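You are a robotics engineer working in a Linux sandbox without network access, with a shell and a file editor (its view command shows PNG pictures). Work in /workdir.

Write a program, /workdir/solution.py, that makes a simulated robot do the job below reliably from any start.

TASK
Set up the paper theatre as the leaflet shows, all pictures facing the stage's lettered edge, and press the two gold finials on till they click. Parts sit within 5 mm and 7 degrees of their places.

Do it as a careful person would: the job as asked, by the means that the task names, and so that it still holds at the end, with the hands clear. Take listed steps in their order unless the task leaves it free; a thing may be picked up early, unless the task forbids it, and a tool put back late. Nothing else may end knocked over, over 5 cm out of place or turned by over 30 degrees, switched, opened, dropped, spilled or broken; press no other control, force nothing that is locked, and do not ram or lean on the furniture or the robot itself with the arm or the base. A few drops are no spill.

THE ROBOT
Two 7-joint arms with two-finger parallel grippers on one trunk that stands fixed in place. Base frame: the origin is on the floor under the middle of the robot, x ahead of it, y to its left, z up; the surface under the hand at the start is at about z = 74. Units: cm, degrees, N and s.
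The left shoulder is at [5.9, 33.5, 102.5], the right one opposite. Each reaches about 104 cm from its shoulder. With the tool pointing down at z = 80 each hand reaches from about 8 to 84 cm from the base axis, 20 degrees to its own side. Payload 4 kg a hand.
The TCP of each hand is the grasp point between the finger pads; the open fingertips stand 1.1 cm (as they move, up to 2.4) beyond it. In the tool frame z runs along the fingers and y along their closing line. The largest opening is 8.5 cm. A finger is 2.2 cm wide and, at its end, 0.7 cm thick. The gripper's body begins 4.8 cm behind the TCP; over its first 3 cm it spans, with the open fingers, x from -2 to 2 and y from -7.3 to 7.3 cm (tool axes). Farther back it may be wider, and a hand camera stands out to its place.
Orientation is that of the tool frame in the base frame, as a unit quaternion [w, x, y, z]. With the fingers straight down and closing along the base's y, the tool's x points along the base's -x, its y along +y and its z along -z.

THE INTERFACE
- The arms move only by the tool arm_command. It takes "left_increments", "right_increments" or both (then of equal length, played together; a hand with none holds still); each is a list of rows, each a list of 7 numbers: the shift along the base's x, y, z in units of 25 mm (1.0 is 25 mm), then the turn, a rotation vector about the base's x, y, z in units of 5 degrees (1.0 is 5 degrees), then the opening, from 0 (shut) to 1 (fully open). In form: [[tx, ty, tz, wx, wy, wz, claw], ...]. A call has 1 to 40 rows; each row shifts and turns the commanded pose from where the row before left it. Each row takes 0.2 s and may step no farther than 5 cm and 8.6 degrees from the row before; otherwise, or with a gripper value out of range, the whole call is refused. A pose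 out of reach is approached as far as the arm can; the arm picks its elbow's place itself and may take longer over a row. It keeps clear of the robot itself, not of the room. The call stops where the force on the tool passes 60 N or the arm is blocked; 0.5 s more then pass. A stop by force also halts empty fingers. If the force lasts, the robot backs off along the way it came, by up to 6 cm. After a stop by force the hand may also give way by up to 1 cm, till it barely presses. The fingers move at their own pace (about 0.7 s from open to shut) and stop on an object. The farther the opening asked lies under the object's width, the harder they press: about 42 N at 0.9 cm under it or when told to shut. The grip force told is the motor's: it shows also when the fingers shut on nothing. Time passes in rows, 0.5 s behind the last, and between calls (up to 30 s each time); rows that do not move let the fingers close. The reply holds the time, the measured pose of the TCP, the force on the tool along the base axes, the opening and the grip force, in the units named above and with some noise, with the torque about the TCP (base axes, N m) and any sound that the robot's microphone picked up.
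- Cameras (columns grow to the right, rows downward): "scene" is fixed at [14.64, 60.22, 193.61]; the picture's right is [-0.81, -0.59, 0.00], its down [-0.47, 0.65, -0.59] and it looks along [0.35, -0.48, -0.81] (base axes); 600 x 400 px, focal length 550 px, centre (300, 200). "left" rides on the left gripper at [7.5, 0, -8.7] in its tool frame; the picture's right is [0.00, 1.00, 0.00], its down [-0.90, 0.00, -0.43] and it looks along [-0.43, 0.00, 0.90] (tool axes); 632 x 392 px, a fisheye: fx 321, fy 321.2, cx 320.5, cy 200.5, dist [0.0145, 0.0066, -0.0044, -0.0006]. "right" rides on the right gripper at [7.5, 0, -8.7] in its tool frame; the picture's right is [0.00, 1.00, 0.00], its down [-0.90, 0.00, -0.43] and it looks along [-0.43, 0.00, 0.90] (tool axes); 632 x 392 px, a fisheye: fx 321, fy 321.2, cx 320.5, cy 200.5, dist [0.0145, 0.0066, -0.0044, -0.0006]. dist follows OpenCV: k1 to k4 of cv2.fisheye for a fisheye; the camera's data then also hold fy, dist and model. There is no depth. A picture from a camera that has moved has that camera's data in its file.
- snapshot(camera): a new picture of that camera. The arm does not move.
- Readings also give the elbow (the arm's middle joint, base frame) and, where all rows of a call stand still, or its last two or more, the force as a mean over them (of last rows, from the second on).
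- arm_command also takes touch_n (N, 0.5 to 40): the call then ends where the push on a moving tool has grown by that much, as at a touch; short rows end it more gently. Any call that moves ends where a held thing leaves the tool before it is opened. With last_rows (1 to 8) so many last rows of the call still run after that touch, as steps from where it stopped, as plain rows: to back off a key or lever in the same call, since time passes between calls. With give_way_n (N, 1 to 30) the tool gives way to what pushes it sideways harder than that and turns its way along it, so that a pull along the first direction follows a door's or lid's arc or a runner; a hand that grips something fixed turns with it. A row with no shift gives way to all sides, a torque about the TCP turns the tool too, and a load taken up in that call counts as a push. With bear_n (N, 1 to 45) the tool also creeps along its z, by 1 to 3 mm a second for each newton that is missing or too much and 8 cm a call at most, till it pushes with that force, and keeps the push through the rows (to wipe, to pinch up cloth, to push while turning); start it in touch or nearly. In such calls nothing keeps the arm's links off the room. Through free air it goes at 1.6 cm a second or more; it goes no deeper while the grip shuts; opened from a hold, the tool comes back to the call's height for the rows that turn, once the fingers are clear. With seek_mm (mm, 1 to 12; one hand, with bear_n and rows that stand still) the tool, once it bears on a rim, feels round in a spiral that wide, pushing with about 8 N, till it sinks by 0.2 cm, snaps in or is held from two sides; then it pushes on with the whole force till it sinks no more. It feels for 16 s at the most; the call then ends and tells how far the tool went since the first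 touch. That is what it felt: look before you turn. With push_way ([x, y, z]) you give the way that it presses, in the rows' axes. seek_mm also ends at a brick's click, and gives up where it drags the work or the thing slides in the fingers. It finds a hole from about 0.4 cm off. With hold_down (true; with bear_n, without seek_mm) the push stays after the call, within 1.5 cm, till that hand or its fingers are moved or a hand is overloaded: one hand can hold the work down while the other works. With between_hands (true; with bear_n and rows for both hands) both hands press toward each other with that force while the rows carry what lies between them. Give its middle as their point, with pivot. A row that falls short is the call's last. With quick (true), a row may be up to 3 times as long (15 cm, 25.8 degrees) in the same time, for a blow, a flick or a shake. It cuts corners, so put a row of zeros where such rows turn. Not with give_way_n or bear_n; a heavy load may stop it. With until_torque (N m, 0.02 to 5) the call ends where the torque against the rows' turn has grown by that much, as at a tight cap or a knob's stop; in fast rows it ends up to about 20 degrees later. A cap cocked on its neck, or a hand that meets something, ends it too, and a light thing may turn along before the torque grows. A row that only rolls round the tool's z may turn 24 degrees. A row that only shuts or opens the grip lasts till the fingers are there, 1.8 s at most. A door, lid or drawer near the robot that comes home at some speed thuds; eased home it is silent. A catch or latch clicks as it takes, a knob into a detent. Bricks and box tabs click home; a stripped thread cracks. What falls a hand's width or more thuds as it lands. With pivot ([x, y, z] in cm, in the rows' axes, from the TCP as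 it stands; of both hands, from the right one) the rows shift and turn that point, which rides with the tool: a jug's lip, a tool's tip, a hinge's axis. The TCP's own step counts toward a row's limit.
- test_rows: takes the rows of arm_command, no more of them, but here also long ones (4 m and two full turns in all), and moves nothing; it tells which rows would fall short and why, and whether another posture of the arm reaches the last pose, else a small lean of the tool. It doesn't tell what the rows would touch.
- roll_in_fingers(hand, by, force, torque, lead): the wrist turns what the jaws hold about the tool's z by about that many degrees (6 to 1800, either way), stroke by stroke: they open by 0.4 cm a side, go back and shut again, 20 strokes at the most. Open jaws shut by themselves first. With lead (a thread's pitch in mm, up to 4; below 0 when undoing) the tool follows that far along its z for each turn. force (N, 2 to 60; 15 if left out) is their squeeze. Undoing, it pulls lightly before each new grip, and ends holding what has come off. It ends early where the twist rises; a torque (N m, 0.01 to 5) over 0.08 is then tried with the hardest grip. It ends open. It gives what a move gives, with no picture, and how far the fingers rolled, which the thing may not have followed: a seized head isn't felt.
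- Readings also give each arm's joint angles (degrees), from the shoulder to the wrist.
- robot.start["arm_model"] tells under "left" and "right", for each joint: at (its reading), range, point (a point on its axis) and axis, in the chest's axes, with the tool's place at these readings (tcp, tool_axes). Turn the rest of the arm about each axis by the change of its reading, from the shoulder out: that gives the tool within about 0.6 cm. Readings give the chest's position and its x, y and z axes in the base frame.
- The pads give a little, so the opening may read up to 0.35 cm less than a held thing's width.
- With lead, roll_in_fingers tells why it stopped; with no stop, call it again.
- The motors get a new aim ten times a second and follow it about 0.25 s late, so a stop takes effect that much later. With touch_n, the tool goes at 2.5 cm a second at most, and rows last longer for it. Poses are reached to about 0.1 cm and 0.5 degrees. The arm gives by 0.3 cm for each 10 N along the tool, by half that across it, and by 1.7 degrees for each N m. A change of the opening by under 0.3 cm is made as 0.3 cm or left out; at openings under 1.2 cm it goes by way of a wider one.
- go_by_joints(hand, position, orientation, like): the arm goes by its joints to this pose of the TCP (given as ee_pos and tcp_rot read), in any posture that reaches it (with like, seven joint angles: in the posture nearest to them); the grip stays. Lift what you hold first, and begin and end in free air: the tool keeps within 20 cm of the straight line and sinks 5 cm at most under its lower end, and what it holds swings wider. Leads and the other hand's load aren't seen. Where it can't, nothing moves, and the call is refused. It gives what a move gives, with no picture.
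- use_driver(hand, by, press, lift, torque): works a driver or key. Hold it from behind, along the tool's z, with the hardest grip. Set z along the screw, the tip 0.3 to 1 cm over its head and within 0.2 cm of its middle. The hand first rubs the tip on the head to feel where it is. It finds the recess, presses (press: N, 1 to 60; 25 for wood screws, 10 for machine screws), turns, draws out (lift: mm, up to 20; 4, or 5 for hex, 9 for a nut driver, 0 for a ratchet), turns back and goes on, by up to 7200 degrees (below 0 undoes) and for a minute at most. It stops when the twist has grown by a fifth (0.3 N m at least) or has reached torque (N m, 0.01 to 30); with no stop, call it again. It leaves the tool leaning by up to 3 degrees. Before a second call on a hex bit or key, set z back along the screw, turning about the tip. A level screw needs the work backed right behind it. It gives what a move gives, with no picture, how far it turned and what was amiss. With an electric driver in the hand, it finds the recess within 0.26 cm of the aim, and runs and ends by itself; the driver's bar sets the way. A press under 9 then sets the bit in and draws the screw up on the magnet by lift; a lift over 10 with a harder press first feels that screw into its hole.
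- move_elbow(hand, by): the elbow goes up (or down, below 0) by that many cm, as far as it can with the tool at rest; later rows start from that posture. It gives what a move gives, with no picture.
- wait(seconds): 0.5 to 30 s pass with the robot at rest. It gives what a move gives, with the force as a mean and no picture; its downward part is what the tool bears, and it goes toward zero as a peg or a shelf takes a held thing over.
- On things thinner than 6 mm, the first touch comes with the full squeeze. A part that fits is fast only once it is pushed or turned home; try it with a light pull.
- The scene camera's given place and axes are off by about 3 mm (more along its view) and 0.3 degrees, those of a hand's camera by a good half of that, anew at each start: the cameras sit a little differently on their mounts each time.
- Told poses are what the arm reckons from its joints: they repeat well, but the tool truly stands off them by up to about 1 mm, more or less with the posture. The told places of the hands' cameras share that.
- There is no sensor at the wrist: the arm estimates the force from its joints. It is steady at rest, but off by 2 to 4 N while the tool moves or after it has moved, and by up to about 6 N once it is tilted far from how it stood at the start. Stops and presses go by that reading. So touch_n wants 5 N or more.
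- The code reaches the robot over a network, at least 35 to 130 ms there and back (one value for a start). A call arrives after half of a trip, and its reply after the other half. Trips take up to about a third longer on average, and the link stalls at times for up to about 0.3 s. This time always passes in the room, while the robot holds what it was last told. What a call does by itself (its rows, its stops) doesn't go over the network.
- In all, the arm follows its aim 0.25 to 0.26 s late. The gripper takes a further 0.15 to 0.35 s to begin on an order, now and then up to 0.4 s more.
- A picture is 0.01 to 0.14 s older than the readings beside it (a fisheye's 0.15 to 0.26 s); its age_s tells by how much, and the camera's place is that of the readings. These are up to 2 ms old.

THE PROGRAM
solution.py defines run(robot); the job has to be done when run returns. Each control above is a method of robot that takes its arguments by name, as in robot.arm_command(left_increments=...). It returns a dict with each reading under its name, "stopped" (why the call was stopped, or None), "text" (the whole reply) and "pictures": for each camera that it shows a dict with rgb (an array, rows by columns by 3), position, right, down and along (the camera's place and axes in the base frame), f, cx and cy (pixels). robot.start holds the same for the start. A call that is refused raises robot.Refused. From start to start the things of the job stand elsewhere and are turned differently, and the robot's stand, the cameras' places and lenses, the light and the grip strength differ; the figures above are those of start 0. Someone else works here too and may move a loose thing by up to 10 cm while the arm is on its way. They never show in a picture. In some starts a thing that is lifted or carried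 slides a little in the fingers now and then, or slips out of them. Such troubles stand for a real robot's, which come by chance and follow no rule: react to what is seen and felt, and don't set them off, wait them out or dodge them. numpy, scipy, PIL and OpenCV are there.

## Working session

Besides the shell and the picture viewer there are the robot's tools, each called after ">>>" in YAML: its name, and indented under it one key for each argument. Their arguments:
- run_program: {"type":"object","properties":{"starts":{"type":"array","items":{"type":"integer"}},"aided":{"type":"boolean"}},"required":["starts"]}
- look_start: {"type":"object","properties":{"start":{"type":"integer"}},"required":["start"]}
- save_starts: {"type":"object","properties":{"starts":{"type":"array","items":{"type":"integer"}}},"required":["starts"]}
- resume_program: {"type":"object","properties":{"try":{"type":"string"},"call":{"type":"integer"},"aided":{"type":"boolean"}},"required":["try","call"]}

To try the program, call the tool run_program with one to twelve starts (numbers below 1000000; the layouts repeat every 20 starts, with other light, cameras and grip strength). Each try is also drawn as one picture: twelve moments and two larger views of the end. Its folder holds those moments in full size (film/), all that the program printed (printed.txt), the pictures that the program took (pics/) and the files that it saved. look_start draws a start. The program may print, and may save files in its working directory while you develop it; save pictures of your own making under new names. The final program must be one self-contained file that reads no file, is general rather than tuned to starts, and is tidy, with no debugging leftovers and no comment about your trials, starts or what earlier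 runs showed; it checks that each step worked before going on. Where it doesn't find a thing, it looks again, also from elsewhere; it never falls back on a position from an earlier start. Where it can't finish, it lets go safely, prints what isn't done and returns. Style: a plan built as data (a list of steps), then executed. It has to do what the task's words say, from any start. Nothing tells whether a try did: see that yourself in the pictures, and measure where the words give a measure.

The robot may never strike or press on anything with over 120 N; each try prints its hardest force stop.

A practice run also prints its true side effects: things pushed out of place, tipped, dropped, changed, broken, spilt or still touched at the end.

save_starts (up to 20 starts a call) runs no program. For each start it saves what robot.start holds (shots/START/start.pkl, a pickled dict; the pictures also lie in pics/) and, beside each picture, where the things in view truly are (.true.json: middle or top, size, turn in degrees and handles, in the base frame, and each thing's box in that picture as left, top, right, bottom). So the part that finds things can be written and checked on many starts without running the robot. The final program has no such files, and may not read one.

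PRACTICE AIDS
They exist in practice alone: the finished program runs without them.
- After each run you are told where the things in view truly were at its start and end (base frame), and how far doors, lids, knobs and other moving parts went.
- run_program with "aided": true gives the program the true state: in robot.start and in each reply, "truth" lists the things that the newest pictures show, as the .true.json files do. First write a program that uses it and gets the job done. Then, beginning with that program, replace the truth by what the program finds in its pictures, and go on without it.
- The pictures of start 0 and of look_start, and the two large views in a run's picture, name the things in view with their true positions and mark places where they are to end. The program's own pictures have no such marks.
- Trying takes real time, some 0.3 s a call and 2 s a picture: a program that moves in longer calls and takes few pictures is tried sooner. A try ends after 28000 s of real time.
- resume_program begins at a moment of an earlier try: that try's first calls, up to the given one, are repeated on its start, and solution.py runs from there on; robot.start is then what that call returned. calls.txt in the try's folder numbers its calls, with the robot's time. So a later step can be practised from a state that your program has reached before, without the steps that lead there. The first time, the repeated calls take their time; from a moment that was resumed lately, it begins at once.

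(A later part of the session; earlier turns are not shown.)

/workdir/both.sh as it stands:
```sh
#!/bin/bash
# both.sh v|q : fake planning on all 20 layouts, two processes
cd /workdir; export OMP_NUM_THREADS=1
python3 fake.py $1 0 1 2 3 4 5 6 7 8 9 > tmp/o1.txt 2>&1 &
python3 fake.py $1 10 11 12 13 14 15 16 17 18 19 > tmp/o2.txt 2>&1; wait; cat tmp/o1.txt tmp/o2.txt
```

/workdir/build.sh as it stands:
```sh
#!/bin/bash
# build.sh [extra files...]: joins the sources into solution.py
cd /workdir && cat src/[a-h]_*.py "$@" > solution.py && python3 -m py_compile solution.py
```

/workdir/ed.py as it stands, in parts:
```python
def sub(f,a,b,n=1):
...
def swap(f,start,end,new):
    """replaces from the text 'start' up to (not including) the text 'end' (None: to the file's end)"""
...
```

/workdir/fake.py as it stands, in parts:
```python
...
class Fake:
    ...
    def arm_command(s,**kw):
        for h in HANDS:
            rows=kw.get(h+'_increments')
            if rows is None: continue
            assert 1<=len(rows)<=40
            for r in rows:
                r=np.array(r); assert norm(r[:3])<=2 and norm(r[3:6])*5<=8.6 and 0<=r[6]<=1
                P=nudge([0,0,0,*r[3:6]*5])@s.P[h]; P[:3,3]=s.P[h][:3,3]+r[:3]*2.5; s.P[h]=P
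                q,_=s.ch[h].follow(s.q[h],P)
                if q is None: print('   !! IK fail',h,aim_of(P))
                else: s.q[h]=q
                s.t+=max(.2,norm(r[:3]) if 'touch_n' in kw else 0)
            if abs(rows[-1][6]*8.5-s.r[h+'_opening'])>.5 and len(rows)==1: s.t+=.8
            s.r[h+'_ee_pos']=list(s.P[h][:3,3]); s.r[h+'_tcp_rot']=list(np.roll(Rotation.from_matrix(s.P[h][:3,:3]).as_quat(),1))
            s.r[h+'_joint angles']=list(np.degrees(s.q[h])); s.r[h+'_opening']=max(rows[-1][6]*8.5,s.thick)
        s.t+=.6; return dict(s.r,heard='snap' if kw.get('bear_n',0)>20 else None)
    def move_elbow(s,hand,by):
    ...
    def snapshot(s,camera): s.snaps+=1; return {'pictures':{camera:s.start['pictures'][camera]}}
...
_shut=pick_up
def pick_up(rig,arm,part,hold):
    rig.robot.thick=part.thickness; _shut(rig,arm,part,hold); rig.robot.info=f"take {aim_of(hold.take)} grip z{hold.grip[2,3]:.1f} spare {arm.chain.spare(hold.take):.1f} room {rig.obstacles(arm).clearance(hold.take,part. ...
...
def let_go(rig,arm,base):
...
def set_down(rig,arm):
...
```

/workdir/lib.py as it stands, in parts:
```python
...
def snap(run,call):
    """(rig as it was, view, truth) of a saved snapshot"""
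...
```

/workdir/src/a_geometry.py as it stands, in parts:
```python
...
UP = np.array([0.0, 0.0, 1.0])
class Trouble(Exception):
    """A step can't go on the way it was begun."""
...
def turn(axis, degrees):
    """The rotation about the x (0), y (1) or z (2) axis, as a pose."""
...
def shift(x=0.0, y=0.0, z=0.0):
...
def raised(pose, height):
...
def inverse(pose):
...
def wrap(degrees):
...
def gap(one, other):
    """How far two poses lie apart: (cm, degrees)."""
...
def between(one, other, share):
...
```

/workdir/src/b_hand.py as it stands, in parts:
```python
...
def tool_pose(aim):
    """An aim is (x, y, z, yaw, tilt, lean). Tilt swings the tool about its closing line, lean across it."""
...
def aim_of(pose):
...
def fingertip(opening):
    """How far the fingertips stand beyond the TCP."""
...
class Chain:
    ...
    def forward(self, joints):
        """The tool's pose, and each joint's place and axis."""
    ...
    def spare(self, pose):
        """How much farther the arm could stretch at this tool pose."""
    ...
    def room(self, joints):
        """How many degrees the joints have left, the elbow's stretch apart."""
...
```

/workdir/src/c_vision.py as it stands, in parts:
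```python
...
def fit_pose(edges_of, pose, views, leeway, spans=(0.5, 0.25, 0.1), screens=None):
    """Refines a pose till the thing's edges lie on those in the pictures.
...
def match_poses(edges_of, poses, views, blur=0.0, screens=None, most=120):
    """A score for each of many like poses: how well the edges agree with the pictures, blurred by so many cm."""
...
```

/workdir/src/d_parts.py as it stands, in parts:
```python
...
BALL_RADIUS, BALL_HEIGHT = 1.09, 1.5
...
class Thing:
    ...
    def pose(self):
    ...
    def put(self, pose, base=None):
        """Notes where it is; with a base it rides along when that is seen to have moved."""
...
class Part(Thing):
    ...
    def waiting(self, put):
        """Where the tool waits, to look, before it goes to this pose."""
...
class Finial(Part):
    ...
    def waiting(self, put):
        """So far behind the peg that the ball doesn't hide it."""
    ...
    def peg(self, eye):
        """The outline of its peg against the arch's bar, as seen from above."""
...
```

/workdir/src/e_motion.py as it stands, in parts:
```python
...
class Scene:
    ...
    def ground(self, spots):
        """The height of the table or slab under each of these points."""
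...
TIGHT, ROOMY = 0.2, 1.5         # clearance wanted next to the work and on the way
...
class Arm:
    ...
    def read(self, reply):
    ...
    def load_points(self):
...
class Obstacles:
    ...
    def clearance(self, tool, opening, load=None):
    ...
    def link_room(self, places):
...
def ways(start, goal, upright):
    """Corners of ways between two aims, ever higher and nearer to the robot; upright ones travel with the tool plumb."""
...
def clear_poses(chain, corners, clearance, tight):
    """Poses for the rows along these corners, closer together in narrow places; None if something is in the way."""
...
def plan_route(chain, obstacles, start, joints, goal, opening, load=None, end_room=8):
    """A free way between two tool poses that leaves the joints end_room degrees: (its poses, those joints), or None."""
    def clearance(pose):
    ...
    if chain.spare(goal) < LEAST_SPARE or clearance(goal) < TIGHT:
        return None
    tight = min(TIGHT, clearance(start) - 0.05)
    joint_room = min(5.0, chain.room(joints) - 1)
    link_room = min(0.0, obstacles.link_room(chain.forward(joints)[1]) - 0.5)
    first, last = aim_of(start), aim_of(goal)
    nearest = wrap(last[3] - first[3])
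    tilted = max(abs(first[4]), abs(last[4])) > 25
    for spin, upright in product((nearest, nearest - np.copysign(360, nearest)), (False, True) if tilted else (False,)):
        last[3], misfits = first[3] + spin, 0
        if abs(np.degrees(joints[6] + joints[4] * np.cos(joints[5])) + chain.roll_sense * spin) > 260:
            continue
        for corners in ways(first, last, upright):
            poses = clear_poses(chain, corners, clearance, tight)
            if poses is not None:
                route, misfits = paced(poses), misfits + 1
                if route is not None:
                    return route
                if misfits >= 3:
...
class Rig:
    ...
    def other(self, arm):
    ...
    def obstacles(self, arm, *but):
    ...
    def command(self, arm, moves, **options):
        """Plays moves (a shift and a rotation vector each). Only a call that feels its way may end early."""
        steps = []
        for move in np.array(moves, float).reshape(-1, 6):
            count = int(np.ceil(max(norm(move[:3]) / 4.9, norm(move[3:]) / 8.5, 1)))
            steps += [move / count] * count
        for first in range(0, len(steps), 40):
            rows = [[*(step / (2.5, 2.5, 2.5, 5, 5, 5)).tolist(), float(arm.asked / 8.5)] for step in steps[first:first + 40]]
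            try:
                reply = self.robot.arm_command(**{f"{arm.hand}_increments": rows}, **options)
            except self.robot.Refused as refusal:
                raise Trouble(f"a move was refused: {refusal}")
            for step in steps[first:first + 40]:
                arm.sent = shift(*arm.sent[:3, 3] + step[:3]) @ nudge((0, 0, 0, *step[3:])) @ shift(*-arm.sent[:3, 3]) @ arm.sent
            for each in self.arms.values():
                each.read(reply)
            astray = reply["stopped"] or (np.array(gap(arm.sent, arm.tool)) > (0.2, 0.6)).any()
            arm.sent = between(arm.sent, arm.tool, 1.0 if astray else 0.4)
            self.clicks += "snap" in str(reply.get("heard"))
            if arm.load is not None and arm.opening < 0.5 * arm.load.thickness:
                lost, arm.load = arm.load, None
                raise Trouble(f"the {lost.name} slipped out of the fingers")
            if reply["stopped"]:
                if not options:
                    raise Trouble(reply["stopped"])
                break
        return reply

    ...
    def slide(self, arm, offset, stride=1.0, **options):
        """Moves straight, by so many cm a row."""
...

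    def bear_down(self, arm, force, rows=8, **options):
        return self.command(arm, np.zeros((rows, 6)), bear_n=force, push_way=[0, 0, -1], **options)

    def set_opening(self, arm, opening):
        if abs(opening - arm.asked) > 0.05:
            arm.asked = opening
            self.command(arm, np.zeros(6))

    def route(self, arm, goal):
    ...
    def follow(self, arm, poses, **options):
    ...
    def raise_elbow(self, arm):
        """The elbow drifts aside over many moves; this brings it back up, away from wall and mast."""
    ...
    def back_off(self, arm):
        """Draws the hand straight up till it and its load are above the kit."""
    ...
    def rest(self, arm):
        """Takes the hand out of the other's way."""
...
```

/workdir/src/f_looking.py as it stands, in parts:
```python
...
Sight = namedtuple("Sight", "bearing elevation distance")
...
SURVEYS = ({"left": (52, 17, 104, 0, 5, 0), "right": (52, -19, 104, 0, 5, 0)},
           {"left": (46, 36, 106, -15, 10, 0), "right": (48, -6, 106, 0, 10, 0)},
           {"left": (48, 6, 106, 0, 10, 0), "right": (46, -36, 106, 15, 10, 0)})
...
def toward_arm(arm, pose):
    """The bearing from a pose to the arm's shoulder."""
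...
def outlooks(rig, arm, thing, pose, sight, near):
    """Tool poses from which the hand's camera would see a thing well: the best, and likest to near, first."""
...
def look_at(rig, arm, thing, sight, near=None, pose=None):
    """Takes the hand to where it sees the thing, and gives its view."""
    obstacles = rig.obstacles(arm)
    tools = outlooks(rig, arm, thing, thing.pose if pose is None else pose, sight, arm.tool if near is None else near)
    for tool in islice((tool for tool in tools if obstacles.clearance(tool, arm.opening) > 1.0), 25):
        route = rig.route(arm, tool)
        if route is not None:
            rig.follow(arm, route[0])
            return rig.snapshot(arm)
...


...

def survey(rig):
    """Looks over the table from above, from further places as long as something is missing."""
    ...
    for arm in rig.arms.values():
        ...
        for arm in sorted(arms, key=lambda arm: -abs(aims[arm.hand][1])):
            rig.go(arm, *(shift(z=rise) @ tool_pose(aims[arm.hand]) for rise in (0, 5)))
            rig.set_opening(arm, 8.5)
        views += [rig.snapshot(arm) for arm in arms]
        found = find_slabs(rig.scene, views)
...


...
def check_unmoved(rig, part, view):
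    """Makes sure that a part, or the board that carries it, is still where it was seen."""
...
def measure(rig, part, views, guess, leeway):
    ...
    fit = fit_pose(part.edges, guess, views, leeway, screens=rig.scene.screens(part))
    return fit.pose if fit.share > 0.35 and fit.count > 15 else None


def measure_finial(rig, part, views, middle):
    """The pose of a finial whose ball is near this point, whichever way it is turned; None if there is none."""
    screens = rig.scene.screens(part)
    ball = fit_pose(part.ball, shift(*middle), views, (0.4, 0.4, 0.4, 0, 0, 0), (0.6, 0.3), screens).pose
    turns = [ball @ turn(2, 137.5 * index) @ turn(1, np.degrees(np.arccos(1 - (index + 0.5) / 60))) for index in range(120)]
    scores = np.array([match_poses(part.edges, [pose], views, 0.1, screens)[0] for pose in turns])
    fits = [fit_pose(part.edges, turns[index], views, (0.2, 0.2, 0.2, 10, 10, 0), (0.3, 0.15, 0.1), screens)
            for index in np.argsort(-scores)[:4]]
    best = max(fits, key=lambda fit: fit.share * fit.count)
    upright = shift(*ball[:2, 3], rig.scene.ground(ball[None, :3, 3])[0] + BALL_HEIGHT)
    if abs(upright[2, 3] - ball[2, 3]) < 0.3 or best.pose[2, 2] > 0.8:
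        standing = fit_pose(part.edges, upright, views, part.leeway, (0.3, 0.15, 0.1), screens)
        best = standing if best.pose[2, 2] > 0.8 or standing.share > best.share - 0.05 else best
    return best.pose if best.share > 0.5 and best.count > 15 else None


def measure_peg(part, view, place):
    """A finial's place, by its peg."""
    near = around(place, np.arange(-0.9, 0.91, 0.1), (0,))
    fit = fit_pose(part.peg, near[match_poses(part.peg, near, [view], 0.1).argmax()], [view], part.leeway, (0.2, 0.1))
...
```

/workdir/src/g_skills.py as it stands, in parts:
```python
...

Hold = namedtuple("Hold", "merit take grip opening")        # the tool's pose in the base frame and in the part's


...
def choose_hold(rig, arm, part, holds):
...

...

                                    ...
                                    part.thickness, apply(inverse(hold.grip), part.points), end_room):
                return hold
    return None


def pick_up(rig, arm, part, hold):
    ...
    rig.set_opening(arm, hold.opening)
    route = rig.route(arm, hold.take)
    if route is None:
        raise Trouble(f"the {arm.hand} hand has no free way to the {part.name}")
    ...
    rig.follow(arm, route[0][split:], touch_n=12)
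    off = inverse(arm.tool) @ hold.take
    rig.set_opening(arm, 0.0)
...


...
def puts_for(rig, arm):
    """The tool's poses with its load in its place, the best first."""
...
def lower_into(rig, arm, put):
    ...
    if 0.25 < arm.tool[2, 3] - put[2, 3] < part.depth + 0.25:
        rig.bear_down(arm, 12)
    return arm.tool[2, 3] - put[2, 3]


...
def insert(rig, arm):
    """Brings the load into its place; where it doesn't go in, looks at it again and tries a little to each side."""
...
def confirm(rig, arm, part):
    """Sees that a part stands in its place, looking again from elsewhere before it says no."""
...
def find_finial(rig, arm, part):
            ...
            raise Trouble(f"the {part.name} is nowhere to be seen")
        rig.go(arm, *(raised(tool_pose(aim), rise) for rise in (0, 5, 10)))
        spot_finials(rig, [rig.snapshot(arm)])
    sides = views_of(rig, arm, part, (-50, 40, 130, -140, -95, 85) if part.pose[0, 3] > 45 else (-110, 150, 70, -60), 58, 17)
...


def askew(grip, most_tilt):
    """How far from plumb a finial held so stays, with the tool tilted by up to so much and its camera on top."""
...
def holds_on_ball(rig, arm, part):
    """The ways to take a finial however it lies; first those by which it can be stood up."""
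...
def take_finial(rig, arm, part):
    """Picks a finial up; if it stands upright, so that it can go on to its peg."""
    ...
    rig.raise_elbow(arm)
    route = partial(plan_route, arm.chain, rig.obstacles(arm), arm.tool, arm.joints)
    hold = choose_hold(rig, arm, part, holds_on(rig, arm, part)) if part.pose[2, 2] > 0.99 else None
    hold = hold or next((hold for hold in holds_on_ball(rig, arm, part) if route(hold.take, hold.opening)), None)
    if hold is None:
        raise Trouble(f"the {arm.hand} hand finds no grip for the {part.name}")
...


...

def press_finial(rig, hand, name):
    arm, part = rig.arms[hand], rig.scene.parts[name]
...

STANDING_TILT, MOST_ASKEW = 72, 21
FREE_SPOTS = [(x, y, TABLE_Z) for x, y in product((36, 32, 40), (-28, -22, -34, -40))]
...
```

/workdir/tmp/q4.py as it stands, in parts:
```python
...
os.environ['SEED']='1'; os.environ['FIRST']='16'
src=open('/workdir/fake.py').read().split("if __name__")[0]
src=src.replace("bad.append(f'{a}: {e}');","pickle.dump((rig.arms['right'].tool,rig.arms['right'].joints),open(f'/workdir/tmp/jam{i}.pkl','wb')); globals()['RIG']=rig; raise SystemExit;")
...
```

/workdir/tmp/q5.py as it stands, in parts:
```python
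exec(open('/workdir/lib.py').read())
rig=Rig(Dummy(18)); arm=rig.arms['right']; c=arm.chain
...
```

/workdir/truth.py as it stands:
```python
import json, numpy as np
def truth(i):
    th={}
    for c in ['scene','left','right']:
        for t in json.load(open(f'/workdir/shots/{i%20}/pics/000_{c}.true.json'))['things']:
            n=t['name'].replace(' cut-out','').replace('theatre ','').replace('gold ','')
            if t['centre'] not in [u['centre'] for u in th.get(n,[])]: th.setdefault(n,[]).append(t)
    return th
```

```bash
cd /workdir && sed -n 84,90p runs/013_start8/calls.txt | cut -c1-600; grep -B12 -m1 "fell short" runs/013_start8/log.txt | cut -c1-230 | grep -v TEXT
```

```text
84 166.5 s arm_command
85 168.5 s arm_command
86 170.7 s arm_command
87 172.3 s arm_command
88 174.6 s arm_command
89 179.4 s arm_command
90 181.2 s arm_command
[ 80   158] arm_ r 1  [ 59.76 -19.05  77.23 -74.98 -19.9    0.41] F [-0.2 -0.1  4. ] M [-0.33 -0.19 -0.08] op 2.11 34.5  
[ 81   159] arm_ r 3  [ 59.69 -19.04  79.08 -75.   -20.28   0.12] F [-1.  -0.8 -0.3] M [ 0.07 -0.11 -0.29] op 2.11 34.5  
[ 82   165] arm_ r 25  [  71.09  -13.4    97.94 -146.87  -19.59   -0.06] F [-0.9  1.1  0. ] M [-0.14 -0.2  -0.1 ] op 2.11 34.9  
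[ 83   165] snapshot right
[ 83   165] fit in_fingers slab share 0.71 n 12 moved [-0.02  0.06 -0.  ] [0. 0. 0.] at [ 71.55 -13.03  96.25] 33.0 
[ 83   165] fit measure_peg first finial share 1.00 n 36 moved [-0.02 -0.09  0.  ] [0. 0. 0.] at [ 73.05 -12.12  94.1 ] -11.8 [(83, [49.6, -46.3, 76.6], -135.0, 95), (83, [71.5, -13.1, 96.0], 26.0, 0)]
[ 84   166] arm_ r 4  [  72.64  -12.47   97.37 -146.98  -19.6    -0.08] F [-1.2  0.6  0.7] M [-0.14 -0.19 -0.16] op 2.11 34.8  
[ 85   168] arm_ r 7 {'touch_n': 8} [  72.61  -12.45   95.95 -146.85  -19.93    0.04] F [-0.6  1.   4.6] M [-0.16 -0.2  -0.2 ] op 2.11 34.5  
[ 86   171] arm_ r 8 {'bear_n': 22, 'push_way': [0, 0, -1]} [  72.92  -12.29   95.48 -146.94  -21.09    0.25] F [-1.1 -0.6 19.8] M [ 0.05 -0.3   0.02] op 2.11 34.8 {'heard': 'snap'} 
[ 87   172] arm_ r 1  [  72.97  -12.35   95.42 -146.82  -20.98    0.24] F [-0.4  0.7  0.9] M [-0.25 -0.09 -0.14] op 2.86 0.2  
[ 88   175] arm_ r 8  [  64.98  -15.73  100.63 -146.91  -18.86   -0.04] F [-0.7  0.5 -0.8] M [-0.01 -0.31 -0.11] op 2.86 0.1  
[ 88   175] TROUBLE the right arm fell short
```

```bash
cd /workdir && cat > tmp/q6.py <<'E'
exec(open('/workdir/lib.py').read())
for run,call,aim,op in (('013_start8',83,[72.97,-12.35,95.42,-146.82,-20.98,0.24],2.86),):
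    rig,v,t=snap(run,call); arm=rig.arms['right']; part=arm.load
    arm.tool=tool_pose(aim); arm.joints=arm.chain.follow(arm.joints,arm.tool)[0]; part.put(arm.tool@arm.carried,rig.scene.stage); arm.load=None; arm.opening=op
    ob=rig.obstacles(arm)
    for tool in islice((t for t in outlooks(rig,arm,part,part.pose,Sight(toward_arm(arm,part.pose),52,20),arm.tool) if ob.clearance(t,op)>1),25):
        r=rig.route(arm,tool)
        if r: print([aim_of(p) for p in r[0]]); break
E
python3 tmp/q6.py; grep -n "bear_n" runs/009_start6/log.txt | head -3 | cut -c1-200; grep -A4 "'heard': 'snap'" runs/009_start6/log.txt | grep -v TEXT| cut -c1-200
```

```text
[array([  72.97,  -12.35,   96.92, -146.82,  -20.98,    0.24]), array([  72.97,  -12.35,   96.92, -146.82,  -20.98,    0.24]), array([  71.89,  -12.82,   97.7 , -146.82,  -20.84,    0.21]), array([  70.82,  -13.29,   98.48, -146.82,  -20.7 ,    0.17]), array([  67.59,  -14.71,  100.81, -146.82,  -20.28,    0.07]), array([  65.43,  -15.65,  102.36, -146.82,  -20.  ,    0.  ]), array([  65.43,  -15.65,  102.36, -146.82,  -20.  ,    0.  ])]
171:[105   222] arm_ r 8 {'bear_n': 10, 'push_way': [0, 0, -1]} [64.15 12.96 94.49 -9.88 74.37 -1.44] F [ 1.5 -0.4  9.5] M [-0.2  -0.09  0.26] op 2.11 34.1  
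208:[122   252] arm_ r 8 {'bear_n': 10, 'push_way': [0, 0, -1]} [ 64.13  13.42  95.79 -19.75  69.17  -2.5 ] F [ 1.7 -0.7  9.8] M [-0.2  -0.16  0.23] op 2.11 34.2  
215:[124   254] arm_ r 8 {'bear_n': 15, 'push_way': [0, 0, -1]} [ 64.17  13.43  95.62 -19.87  69.38  -2.23] F [ 1.6 -0.7 14.2] M [-0.22 -0.07  0.24] op 2.11 33.9  
```

```bash
cd /workdir && cat > tmp/x1.py <<'E'
import numpy as np
def run(robot):
    def go(dz, n=1, op=0.0, **k):
        r = robot.arm_command(right_increments=[[0, 0, dz / 2.5, 0, 0, 0, op]] * n, **k)
        print(dz, n, op, k, r['right_ee_pos'], r['right_wrist_force'], r['right_opening'], r['stopped'], r.get('heard'))
    print(robot.start['right_ee_pos'], robot.start['right_wrist_force'])
    go(0, 3)
    go(-0.15, 20, touch_n=18)
    go(0, 3)
    go(0, 1, 2.85 / 8.5)
    go(0, 3, 2.85 / 8.5)
    go(0.5, 4, 2.85 / 8.5)
    go(0, 3, 2.85 / 8.5)
E
cp tmp/x1.py solution.py
```

```text
(no output)
```

>>> resume_program:
  try: "013_start8"
  call: 85
  aided: true

```text
start 8: the program ran to its end; ended at 180 s after 7 calls; force stops 0; side effects: none; picture: runs/014_start8/film.png
truly, at the start (base frame, cm): theatre stage middle [62.4, -1.9, 75.5], turned -12.0 degrees; sky backdrop cut-out middle [76.1, 33.2, 82.6], turned -91.0 degrees; apple tree cut-out middle [71.6, -26.6, 80.7], turned -94.0 degrees; cottage cut-out middle [68.0, 26.8, 79.5], turned -91.0 degrees; fir tree cut-out middle [68.2, 37.8, 80.8], turned -91.0 degrees; pink flower cut-out middle [63.3, -25.9, 78.9], turned -94.0 degrees; sunflower cut-out middle [61.2, 36.5, 78.9], turned -91.0 degrees; tulip cut-out middle [61.0, 26.0, 78.8], turned -91.0 degrees; toadstool cut-out middle [54.0, 29.6, 77.2], turned -91.0 degrees; snail cut-out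 middle [54.8, -25.3, 77.1], turned -94.0 degrees; theatre post middle [72.5, -35.7, 83.9], turned -94.0 degrees; theatre post middle [65.6, -35.2, 83.9], turned -94.0 degrees; theatre arch middle [61.5, -42.7, 79.1], turned 176.0 degrees; gold finial middle [49.6, -46.5, 76.7], turned -117.0 degrees; gold finial middle [59.5, -18.5, 75.3], turned 98.0 degrees; arch parts board middle [62.1, -34.4, 75.4], turned -94.0 degrees
truly, at the end (base frame, cm): theatre stage middle [62.4, -1.9, 75.5], turned -12.0 degrees; sky backdrop cut-out middle [76.1, 33.2, 82.6], turned -91.0 degrees; apple tree cut-out middle [71.6, -26.6, 80.7], turned -94.0 degrees; cottage cut-out middle [68.0, 26.8, 79.5], turned -91.0 degrees; fir tree cut-out middle [68.2, 37.8, 80.8], turned -91.0 degrees; pink flower cut-out middle [63.4, -26.0, 78.9], turned -94.0 degrees; sunflower cut-out middle [61.2, 36.5, 78.9], turned -91.0 degrees; tulip cut-out middle [61.0, 26.0, 78.8], turned -91.0 degrees; toadstool cut-out middle [54.0, 29.6, 77.2], turned -91.0 degrees; snail cut-out middle [54.8, -25.3, 77.1], turned -94.0 degrees; theatre post middle [48.5, -7.0, 84.3], turned -92.0 degrees; theatre post middle [73.0, -12.2, 84.3], turned -113.0 degrees; theatre arch middle [60.8, -9.5, 93.9], turned -12.0 degrees; gold finial middle [49.6, -46.3, 76.6], turned -135.0 degrees; gold finial middle [73.0, -12.2, 93.9], turned 23.0 degrees; paper theatre leaflet middle [93.7, -3.3, 87.3], turned -92.0 degrees
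[72.6, -12.46, 95.97] [-0.6, 1.0, 4.6]
0 3 0.0 {} [72.61, -12.46, 95.97] [-0.6, 1.1, 4.8] 2.11 None None
-0.15 20 0.0 {'touch_n': 18} [72.96, -12.27, 95.46] [-1.2, -0.5, 2.5] 2.07 stopped in row 17 (right hand): the force on the tool changed by as much as was asked; the commanded pose now lies on the row's line, as far along as the tool got snap
0 3 0.0 {} [72.97, -12.29, 95.46] [-1.5, -0.7, 1.0] 2.07 None None
0 1 0.33529411764705885 {} [72.97, -12.28, 95.31] [0.5, 1.5, 0.0] 2.86 None None
0 3 0.33529411764705885 {} [72.97, -12.28, 95.33] [0.4, 1.3, 0.0] 2.86 None None
0.5 4 0.33529411764705885 {} [72.97, -12.28, 97.46] [-1.0, 0.6, 0.8] 2.86 None None
0 3 0.33529411764705885 {} [72.96, -12.3, 97.41] [-1.0, 0.5, 0.7] 2.86 None None
```

```bash
cd /workdir; f() { grep -v TEXT runs/013_start$1/log.txt | grep -B$3 -A$4 -m1 "$2" | cut -c1-215; echo; }; f 3 "isn't where" 22 6; f 14 "has moved" 3 0; f 14 "slipped" 7 0; f 11 "no free way to" 3 0; f 11 "slipped" 6 0
```

```text
[104   207] fit track slab share 0.69 n 234 moved [0.1  0.14 0.  ] [ 0.    0.   -0.76] at [55.98 -0.66 77.  ] -152.6 
[104   207] fit measure first finial share 0.55 n 11 moved [-0.04 -0.05  0.01] [0. 0. 0.] at [41.39  0.6  94.11] -152.6 [(104, [50.9, -22.1, 76.6], 152.0, 95), (104, [41.3, 0.5, 93.9], -36.0, 0)]
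[105   208] arm_ r 4  [ 46.16 -13.55 100.75 -16.91   0.15  -0.21] F [-1.   1.4 -0.3] M [-0.28 -0.05 -0.02] op 2.85 0.1  
[106   208] snapshot right
[106   208] fit track slab share 0.77 n 395 moved [ 0.02 -0.03  0.  ] [ 0.    0.   -0.11] at [55.95 -0.65 77.  ] -152.7 
[106   208] fit measure first finial share 0.90 n 19 moved [-0.03 -0.1  -0.05] [0. 0. 0.] at [41.34  0.68 94.05] -152.7 [(106, [50.9, -22.1, 76.6], 152.0, 95), (106, [41.3, 0.5, 93.9], -36.0, 0)]
[106   208] STEP 7 press_finial right second finial cpu 31
[107   210] arm_ r 1  [ 46.16 -13.56 100.74 -16.91   0.32   0.16] F [-1.1  0.9  0.4] M [-0.08 -0.09 -0.03] op 8.52 0.0  
[108   219] arm_ r 40  [ 57.4  -30.79  99.96  21.43   0.07  -0.25] F [-0.2  0.8  1.3] M [-0.14  0.01  0.01] op 8.52 0.0  
[109   220] arm_ r 5  [ 58.12 -31.89  99.83  -0.23  -0.     0.11] F [ 0.   0.5 -0.4] M [-0.05  0.04 -0.02] op 8.52 0.0  
[110   220] snapshot right
[110   220] fit gold_balls slab share 0.82 n 23 moved [-0.07  0.13 -0.09] [0. 0. 0.] at [ 50.93 -21.87  76.6 ] 0.0 
[111   223] arm_ r 8  [ 51.07 -16.73  82.26  -0.23  -0.     0.  ] F [0.7 1.  1.6] M [-0.17  0.06  0.  ] op 8.52 0.0  
[112   223] snapshot right
[112   223] fit gold_balls slab share 0.71 n 20 moved [ 0.05  0.12 -0.19] [0. 0. 0.] at [ 51.05 -21.88  76.5 ] 0.0 
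[113   225] arm_ r 5  [ 57.16 -23.92  84.55  -0.11  -0.     0.  ] F [-0.3  1.1 -1. ] M [-0.23  0.04 -0.03] op 8.52 0.0  
[114   225] snapshot right
[114   225] fit measure_finial slab share 0.36 n 20 moved [ 0.01 -0.01 -0.03] [0. 0. 0.] at [ 51.06 -21.89  76.47] 0.0 
[114   225] fit measure_finial second finial share 0.44 n 38 moved [-0.04  0.03  0.02] [-0.64  6.93 -0.  ] at [ 51.03 -21.87  76.51] -89.4 [(114, [53.3, -24.1, 76.8], -165.0, 132), (114, [41.3, 0.5, 93.9], -36.0, 0)
[114   225] fit measure_finial second finial share 0.41 n 36 moved [-0.06  0.04  0.  ] [-8.44 -2.85 -0.  ] at [ 51.02 -21.87  76.54] -108.6 [(114, [53.3, -24.1, 76.8], -165.0, 132), (114, [41.3, 0.5, 93.9], -36.0, 0
[114   225] fit measure_finial second finial share 0.42 n 36 moved [-0.03  0.02  0.02] [4.78 7.81 0.  ] at [ 51.03 -21.88  76.51] 101.7 [(114, [53.3, -24.1, 76.8], -165.0, 132), (114, [41.3, 0.5, 93.9], -36.0, 0)]
[114   225] fit measure_finial second finial share 0.42 n 37 moved [-0.06  0.04  0.01] [ 8.34 -9.56  0.  ] at [ 51.02 -21.87  76.53] -76.2 [(114, [53.3, -24.1, 76.8], -165.0, 132), (114, [41.3, 0.5, 93.9], -36.0, 0)
[114   225] TROUBLE the second finial isn't where it was seen
[114   225] TROUBLE the right hand has no free way
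[114   225] TROUBLE the right hand has no free way
[114   225] TROUBLE the right hand has no free way
[114   225] END cpu 33

[ 74   133] arm_ r 3  [ 58.22 -31.61  81.3  -96.57  -8.11  -0.14] F [-0.1  2.4 -2.7] M [-0.36 -0.19 -0.11] op 3.41 0.0  
[ 75   133] snapshot right
[ 75   133] fit check_unmoved first finial share 0.65 n 28 moved [-0.46 -0.04  0.  ] [0. 0. 0.] at [ 58.96 -28.49  76.91] -100.9 [(75, [58.8, -28.6, 76.6], 136.0, 95), (75, [87.3, -35.3, 75.0], 118.0, 90)]
[ 75   133] TROUBLE the first finial has moved

[ 88   159] arm_ r 16  [  59.12  -28.33   82.22 -110.43    8.18   -0.09] F [-0.7  1.3  0.1] M [ 0.03 -0.1  -0.1 ] op 3.35 0.2  
[ 89   159] snapshot right
[ 89   159] fit check_unmoved first finial share 1.00 n 41 moved [-0.14  0.02  0.  ] [0. 0. 0.] at [ 58.93 -28.47  76.7 ] -100.3 [(89, [58.8, -28.6, 76.6], 136.0, 95), (89, [87.3, -35.3, 75.0], 118.0, 90)]
[ 90   161] arm_ r 3 {'touch_n': 12} [  59.05  -28.33   78.23 -110.43    8.18   -0.09] F [-1.4  2.2 -2.6] M [-0.23 -0.37  0.11] op 3.35 0.0  
[ 91   162] arm_ r 1  [  59.09  -28.32   78.25 -110.31    7.86    0.26] F [-1.3  0.7 -2. ] M [ 0.02 -0.4   0.07] op 2.12 42.9  
[ 92   164] arm_ r 3  [  59.14  -28.28   80.28 -110.31    7.86    0.26] F [-0.6  2.3 -0.8] M [-0.33 -0.23 -0.02] op 2.12 42.4  
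[ 93   168] arm_ r 27  [ 46.43 -25.41  80.   -67.57   0.19   0.13] F [ 0.1  0.2 -1. ] M [ 0.02 -0.05 -0.16] op 0.0 34.6 {'stopped in row 8 (right hand)': 'the held thing left the tool; the commanded pose is now the 
[ 93   168] TROUBLE the first finial slipped out of the fingers

[ 91   163] fit measure_finial first finial share 0.85 n 55 moved [-0.02 -0.01  0.  ] [-5.94  2.83 -0.  ] at [ 69.43 -18.47  76.79] -3.2 [(91, [69.3, -18.6, 76.6], 75.0, 95), (91, [61.6, -21.5, 76.6], 42.0, 95)]
[ 91   163] fit measure_finial first finial share 0.90 n 44 moved [-0.02 -0.01  0.05] [-3.33 -1.84 -0.  ] at [ 69.41 -18.47  76.82] 0.1 [(91, [69.3, -18.6, 76.6], 75.0, 95), (91, [61.6, -21.5, 76.6], 42.0, 95)]
[ 92   166] arm_ r 1  [  65.89  -23.7    82.57 -120.95  -19.97   -0.21] F [-2.9  0.3  2.1] M [0.18 0.13 0.06] op 3.43 1.8  
[ 92   166] TROUBLE the right hand has no free way to the first finial

[179   342] snapshot right
[179   342] fit check_unmoved second finial share 0.79 n 26 moved [-0.04  0.03  0.  ] [0. 0. 0.] at [ 39.96 -21.89  75.1 ] -35.7 [(179, [58.6, -10.1, 93.9], -79.0, 0), (179, [39.9, -21.8, 75.0], 5.0, 95)]
[180   345] arm_ r 3 {'touch_n': 12} [ 40.46 -22.77  76.64 120.58  32.04  -0.17] F [-1.2 -0.2  4.1] M [-0.16 -0.17  0.11] op 3.37 0.1  
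[181   346] arm_ r 1  [ 40.46 -22.77  76.64 120.58  32.04  -0.17] F [-1.1 -0.5  3.9] M [-0.11 -0.2   0.1 ] op 2.09 26.6  
[182   347] arm_ r 3  [ 40.48 -22.8   78.67 120.59  31.89  -0.13] F [0.3 1.  1.1] M [-0.16  0.21  0.06] op 2.09 26.6  
[183   353] arm_ r 25  [ 37.52 -27.9   78.78   0.05 -54.    -0.1 ] F [ 0.2 -0.3  1.9] M [ 0.05 -0.03  0.32] op 0.0 22.3 {'stopped in row 24 (right hand)': 'the held thing left the tool; the commanded pose is now the
[183   353] TROUBLE the second finial slipped out of the fingers
```

```bash
cd /workdir && cat > tmp/why.py <<'E'
def why(rig,arm,goal,most=3,opening=None):
    c=arm.chain; ob=rig.obstacles(arm); op=opening or arm.opening; lp=arm.load_points()
    print('from',aim_of(arm.tool),'J',np.degrees(arm.joints).round(),'clear',round(ob.clearance(arm.tool,op,lp),2),'link',round(ob.link_room(c.forward(arm.joints)[1]),1),'to',aim_of(goal),'clear',round(ob.clearance(goal,op,lp),2),'spare',round(c.spare(goal),1))
    first,last=aim_of(arm.tool),aim_of(goal); near=wrap(last[3]-first[3])
    for spin in (near,near-np.copysign(360,near)):
      last[3]=first[3]+spin
      for upright in (False,True):
        n=0
        for corners in ways(first,last,upright):
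            poses=clear_poses(c,corners,lambda p:ob.clearance(p,op,lp),min(TIGHT,ob.clearance(arm.tool,op,lp)-.05))
            if poses is None: continue
            q=arm.joints; worst=[99,99,0]
            for p in poses:
                b=q; q,pl=c.follow(q,p)
                if q is None: break
                worst=[min(worst[0],c.room(q)),min(worst[1],ob.link_room(pl)),max(worst[2],np.degrees(abs(q[4]-b[4])))]
            print('  spin',round(spin),upright,len(corners),corners[1][2].round(),'room,link,roll',np.round(worst),None if q is None else np.degrees(q).round()); n+=1
            if n==most: break
E
cat > tmp/q7.py <<'E'
exec(open('/workdir/lib.py').read()); exec(open('/workdir/tmp/why.py').read())
rig,v,t=snap('013_start3',114); arm=rig.arms['right']
why(rig,arm,tool_pose(SURVEYS[0]['right']),2)
E
python3 tmp/q7.py; for s in 7 11; do grep -v TEXT runs/013_start$s/log.txt | grep -B5 -m1 "has no free way$" | cut -c1-170; done
```

```text
from [ 57.16 -23.92  84.55  -0.11  -0.     0.  ] J [  41.   51.   58.   89.  -46.   66. -154.] clear 2.0 link 14.3 to [ 52. -19. 104.  -0.   5.   0.] clear 2.0 spare 17.3
  spin 0 False 2 104.0 room,link,roll [6. 8. 3.] [  60.   32.   71.   84.  -31.   80. -169.]
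  spin 0 False 6 86.0 room,link,roll [6. 8. 3.] [  60.   32.   71.   84.  -31.   80. -169.]
  spin 0 True 6 86.0 room,link,roll [6. 8. 3.] [  59.   32.   71.   84.  -31.   80. -169.]
  spin 0 True 6 89.0 room,link,roll [6. 8. 3.] [  59.   32.   71.   84.  -31.   80. -169.]
  spin -360 False 2 104.0 room,link,roll [-324.   10.    1.] [  55.   69.  126.   84.  -73.  122. -499.]
  spin -360 False 6 86.0 room,link,roll [-324.   10.    1.] [  55.   69.  126.   84.  -73.  122. -499.]
  spin -360 True 6 86.0 room,link,roll [-326.   10.    1.] [  54.   70.  127.   84.  -73.  123. -499.]
  spin -360 True 6 89.0 room,link,roll [-326.   10.    3.] [  54.   70.  127.   84.  -74.  123. -499.]
[182   413] snapshot right
[183   416] arm_ r 10  [ 41.88 -27.92  99.96  -0.23  -0.34   0.11] F [ 2.4  1.9 -1.4] M [-0.21  0.72  0.07] op 8.51 0.0  
[184   416] snapshot right
[185   419] arm_ r 9  [43.94  0.07 99.96 -0.    0.11  0.  ] F [ 1.1 -0.1 -0.1] M [0.06 0.23 0.3 ] op 8.51 0.1  
[186   419] snapshot right
[186   419] TROUBLE the right hand has no free way
[234   454] snapshot scene
[234   454] STEP 7 press_finial right second finial cpu 53
[235   460] arm_ l 10  [ 39.95  39.97 104.97  59.75  -0.11  -0.2 ] F [-0.5 -0.2  0.6] M [ 0.02 -0.05  0.2 ] op 8.51 0.0  
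[236   461] arm_ r 6  [ 57.96 -32.    99.93   0.11   0.11  -0.11] F [0.9 2.6 0.9] M [-0.31  0.24  0.17] op 8.51 0.2  
[237   461] snapshot right
[237   461] TROUBLE the right hand has no free way
```

```bash
cd /workdir && cat > tmp/e.py <<'E'
from ed import *
swap('e','    def bear_down','    def set_opening','''    def press(self, arm, force):
        """Pushes straight down till the force has grown by so much; the arm is soft, so its aim goes deep."""
        self.slide(arm, -(1.5 + force / 7) * UP, 0.18, touch_n=force)

''')
sub('e','''            astray = reply["stopped"] or (np.array(gap(arm.sent, arm.tool)) > (0.2, 0.6)).any()
            arm.sent = between(arm.sent, arm.tool, 1.0 if astray else 0.4)
''','''            astray = (np.array(gap(arm.sent, arm.tool)) > (0.2, 0.6)).any()
            if reply["stopped"] or not options:
                arm.sent = between(arm.sent, arm.tool, 1.0 if astray or reply["stopped"] else 0.4)
''')
sub('e','''product((nearest, nearest - np.copysign(360, nearest)), (False, True) if tilted else (False,))''',
 '''product(sorted((nearest, nearest - 360, nearest + 360), key=abs), (False, True) if tilted else (False,))''')
sub('e','''chain.roll_sense * spin) > 260''','''chain.roll_sense * spin) > 270''')
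sub('g','rig.bear_down(arm, 12)','rig.press(arm, 12)')
sub('g','''Hold = namedtuple("Hold", "merit take grip opening")        # the tool's pose in the base frame and in the part's
''','''# A way to take a part: the tool's pose in the base frame and in the part's, and the poses that lead there.
Hold = namedtuple("Hold", "merit take grip opening way", defaults=[None])
''')
sub('g','''                return hold
    return None
''','''                return hold._replace(way=there[0])
    return None
''')
swap('g','''    route = rig.route(arm, hold.take)
''','''    off = inverse''','''    split = max((index + 1 for index, pose in enumerate(hold.way) if gap(pose, hold.take)[0] > 3.5), default=0)
    rig.follow(arm, hold.way[:split])
    check_unmoved(rig, part, rig.snapshot(arm))
    rig.follow(arm, hold.way[split:], touch_n=12)
''')
sub('g','''    route = partial(plan_route, arm.chain, rig.obstacles(arm), arm.tool, arm.joints)
''','')
sub('g','''    hold = hold or next((hold for hold in holds_on_ball(rig, arm, part) if route(hold.take, hold.opening)), None)
''','''    hold = hold or first_reachable(rig, arm, holds_on_ball(rig, arm, part))
''')
sub('g','''def pick_up(''','''def first_reachable(rig, arm, holds):
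    obstacles = rig.obstacles(arm)
    for hold in holds:
        route = plan_route(arm.chain, obstacles, arm.tool, arm.joints, hold.take, hold.opening)
        if route:
            return hold._replace(way=route[0])
    return None


def pick_up(''')
sub('f','''    for tool in islice((tool for tool in tools if obstacles.clearance(tool, arm.opening) > 1.0), 25):''',
'''    clear = (tool for tool in tools if all(obstacles.clearance(tool, opening) > 1.0 for opening in (arm.opening, 2.0)))
    for tool in islice(clear, 25):''')
sub('f','fit.share > 0.35 and fit.count > 15','fit.share > 0.35 and fit.count > 10')
swap('f','def measure_finial','def measure_peg','''def measure_finial(rig, part, views, middle):
    """The pose of a finial whose ball is near this point, whichever way it is turned; None if there is none."""
    screens = rig.scene.screens(part)
    ball = fit_pose(part.ball, shift(*middle), views, (0.4, 0.4, 0.4, 0, 0, 0), (0.6, 0.3), screens).pose
    floor = shift(*ball[:2, 3], rig.scene.ground(ball[None, :3, 3])[0])
    lying = abs(ball[2, 3] - floor[2, 3] - BALL_RADIUS) < 0.6
    if lying:
        ball = fit_pose(part.ball, raised(floor, BALL_RADIUS), views, (0.4, 0.4, 0.03, 0, 0, 0), (0.6, 0.3), screens).pose
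    turns = [turn(2, 137.5 * index) @ turn(1, np.degrees(np.arccos(0.4 - (index + 0.5) / 65))) for index in range(90)]
    scores = np.array([match_poses(part.edges, [ball @ way], views, 0.1, screens)[0] for way in turns])
    fits = [fit_pose(part.edges, ball @ turns[index], views, (0.06, 0.06, 0.06, 10, 10, 0), (0.3, 0.15, 0.1), screens)
            for index in np.argsort(-scores)[:4]]
    best = max(fits, key=lambda fit: fit.share * fit.count)
    standing = fit_pose(part.edges, raised(floor, BALL_HEIGHT), views, part.leeway, (0.3, 0.15, 0.1), screens)
    best = standing if standing.share > best.share and standing.count > 15 else best
    return best.pose if best.share > 0.5 and best.count > 15 else None


''')
swap('g','def press_finial','STANDING_TILT, MOST','''def grip_for_peg(rig, arm, part):
    """Takes a finial, and sets it down and takes it anew till the grip suits its peg."""
    for _ in range(5):
        if arm.load is None:
            take_finial(rig, arm, part)
        rig.raise_elbow(arm)
        if askew(inverse(arm.carried), 45) < 3 and any(rig.route(arm, part.waiting(put)) for put in puts_for(rig, arm)):
            return
        set_down(rig, arm)
    raise Trouble(f"no grip on the {part.name} suits its peg")


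def press_on_top(rig, arm, part):
    """Pushes a finial that sits on its peg down with the shut fingertips."""
    rig.back_off(arm)
    rig.set_opening(arm, 0.0)
    yaw, obstacles = aim_of(arm.tool)[3], rig.obstacles(arm)
    tools = (tool_pose((*part.pose[:3, 3] + 0.8 * UP, yaw + swerve, tilt, 0)) @ shift(z=-BALL_RADIUS - fingertip(0))
             for tilt, swerve in product((0, -10, -20, -30), (0, -40, 40, -80, 80, -130, 130, 180)))
    rig.go(arm, *(tool for tool in tools if arm.chain.spare(tool) > 2 and obstacles.clearance(tool, 0) > TIGHT))
    rig.press(arm, 30)
    rig.slide(arm, 2 * UP)


def press_finial(rig, hand, name):
    arm, part = rig.arms[hand], rig.scene.parts[name]
    rig.rest(rig.other(arm))
    if part.base is not rig.scene.stage:
        grip_for_peg(rig, arm, part)
        part.clicks_before = rig.clicks
        insert(rig, arm)
        rig.press(arm, 22)
        let_go(rig, arm, rig.scene.stage)
    confirm(rig, arm, part)
    if rig.clicks == part.clicks_before:
        press_on_top(rig, arm, part)
        confirm(rig, arm, part)
    if rig.clicks == part.clicks_before:
        raise Trouble(f"the {name} hasn't clicked")


''')
sub('g','''        rig.go(arm, *(raised(tool_pose(aim), rise) for rise in (0, 5, 10)))
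''','''        hover(rig, arm, aim)
''')
sub('f','''def survey(rig):''','''def hover(rig, arm, aim):
    """Takes the open hand to an aim high over the table, or near it."""
    side = 1 if arm.hand == "left" else -1
    rig.go(arm, *(tool_pose(np.add(aim, (0, 0, rise, side * spin, 0, 0))) for spin, rise in product((0, 25, -40), (0, 6))))
    rig.set_opening(arm, 8.5)


def survey(rig):''')
sub('f','''            rig.go(arm, *(shift(z=rise) @ tool_pose(aims[arm.hand]) for rise in (0, 5)))
            rig.set_opening(arm, 8.5)
''','''            hover(rig, arm, aims[arm.hand])
''')
E
PYTHONPATH=$PYTHONPATH:/workdir python3 tmp/e.py; sed -i "s/heard='snap' if kw.get('bear_n',0)>20 else None)/heard='snap' if kw.get('touch_n',0)>20 else None)/; s/            for r in rows:/            for r in (rows[:1] if len(rows)>20 and kw.get('touch_n',0)>20 else rows):/" fake.py; python3 - <<'E'
s=open('/workdir/fake.py').read()
s=s.replace("s.t+=.6; return dict(s.r,heard=","s.t+=.6; return dict(s.r,stopped='touch' if kw.get('touch_n',0)>20 else None,heard=")
open('/workdir/fake.py','w').write(s)
E
time ./both.sh v > tmp/all.txt; grep -E "^start|TROUBLE|Error" tmp/all.txt | cut -c1-200
```

```text
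Still running in the background as job /tmp/bash_jobs.1000/179e81ce3a04 (pid 5295).
```

```bash
cd /workdir && cat /tmp/bash_jobs.1000/179e81ce3a04/stdout | cut -c1-220; grep -E "cpu +[0-9]{2,3}\.[0-9] " tmp/all.txt | cut -c1-50 | sort -k3 -n -r | head -8
```

```text
start 0: robot 581 s, cpu 55 s, snaps 85 elbows 8 lays 4 []
start 1: robot 505 s, cpu 66 s, snaps 79 elbows 2 lays 2 []
start 2: robot 551 s, cpu 71 s, snaps 79 elbows 3 lays 2 []
start 3: robot 543 s, cpu 61 s, snaps 82 elbows 4 lays 3 []
start 4: robot 511 s, cpu 124 s, snaps 79 elbows 3 lays 2 []
start 5: robot 556 s, cpu 51 s, snaps 79 elbows 4 lays 2 []
start 6: robot 547 s, cpu 45 s, snaps 79 elbows 5 lays 2 []
start 7: robot 499 s, cpu 43 s, snaps 82 elbows 3 lays 3 []
start 8: robot 459 s, cpu 52 s, snaps 76 elbows 4 lays 1 []
start 9: robot 568 s, cpu 73 s, snaps 79 elbows 3 lays 2 []
start 10: robot 520 s, cpu 50 s, snaps 79 elbows 5 lays 2 []
start 11: robot 545 s, cpu 49 s, snaps 82 elbows 6 lays 3 []
start 12: robot 517 s, cpu 51 s, snaps 79 elbows 4 lays 2 []
start 13: robot 520 s, cpu 62 s, snaps 79 elbows 3 lays 2 []
start 14: robot 514 s, cpu 49 s, snaps 82 elbows 4 lays 3 []
start 15: robot 517 s, cpu 36 s, snaps 82 elbows 2 lays 3 []
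start 16: robot 471 s, cpu 39 s, snaps 79 elbows 2 lays 2 []
start 17: robot 556 s, cpu 77 s, snaps 79 elbows 5 lays 2 []
start 18: robot 488 s, cpu 47 s, snaps 79 elbows 2 lays 2 []
start 19: robot 490 s, cpu 47 s, snaps 79 elbows 3 lays 2 []
  385 cpu 33.2 set_ right arch take [ 53.8 -36.5  
  200 cpu 24.5 set_ left sunflower take [ 60.4  39
  316 cpu 19.5 set_ right first post take [ 65.6 -
  514 cpu 17.5 pres right second finial take [ 32.
  490 cpu 17.2 pres right second finial take [ 32.
  581 cpu 16.5 pres right second finial take [ 32.
  316 cpu 16.0 set_ right first post take [ 64.5 -
  373 cpu 15.8 set_ right first post take [ 67.8 -
```

```bash
cd /workdir && ./build.sh src/z_debug.py
```

```text
(no output)
```

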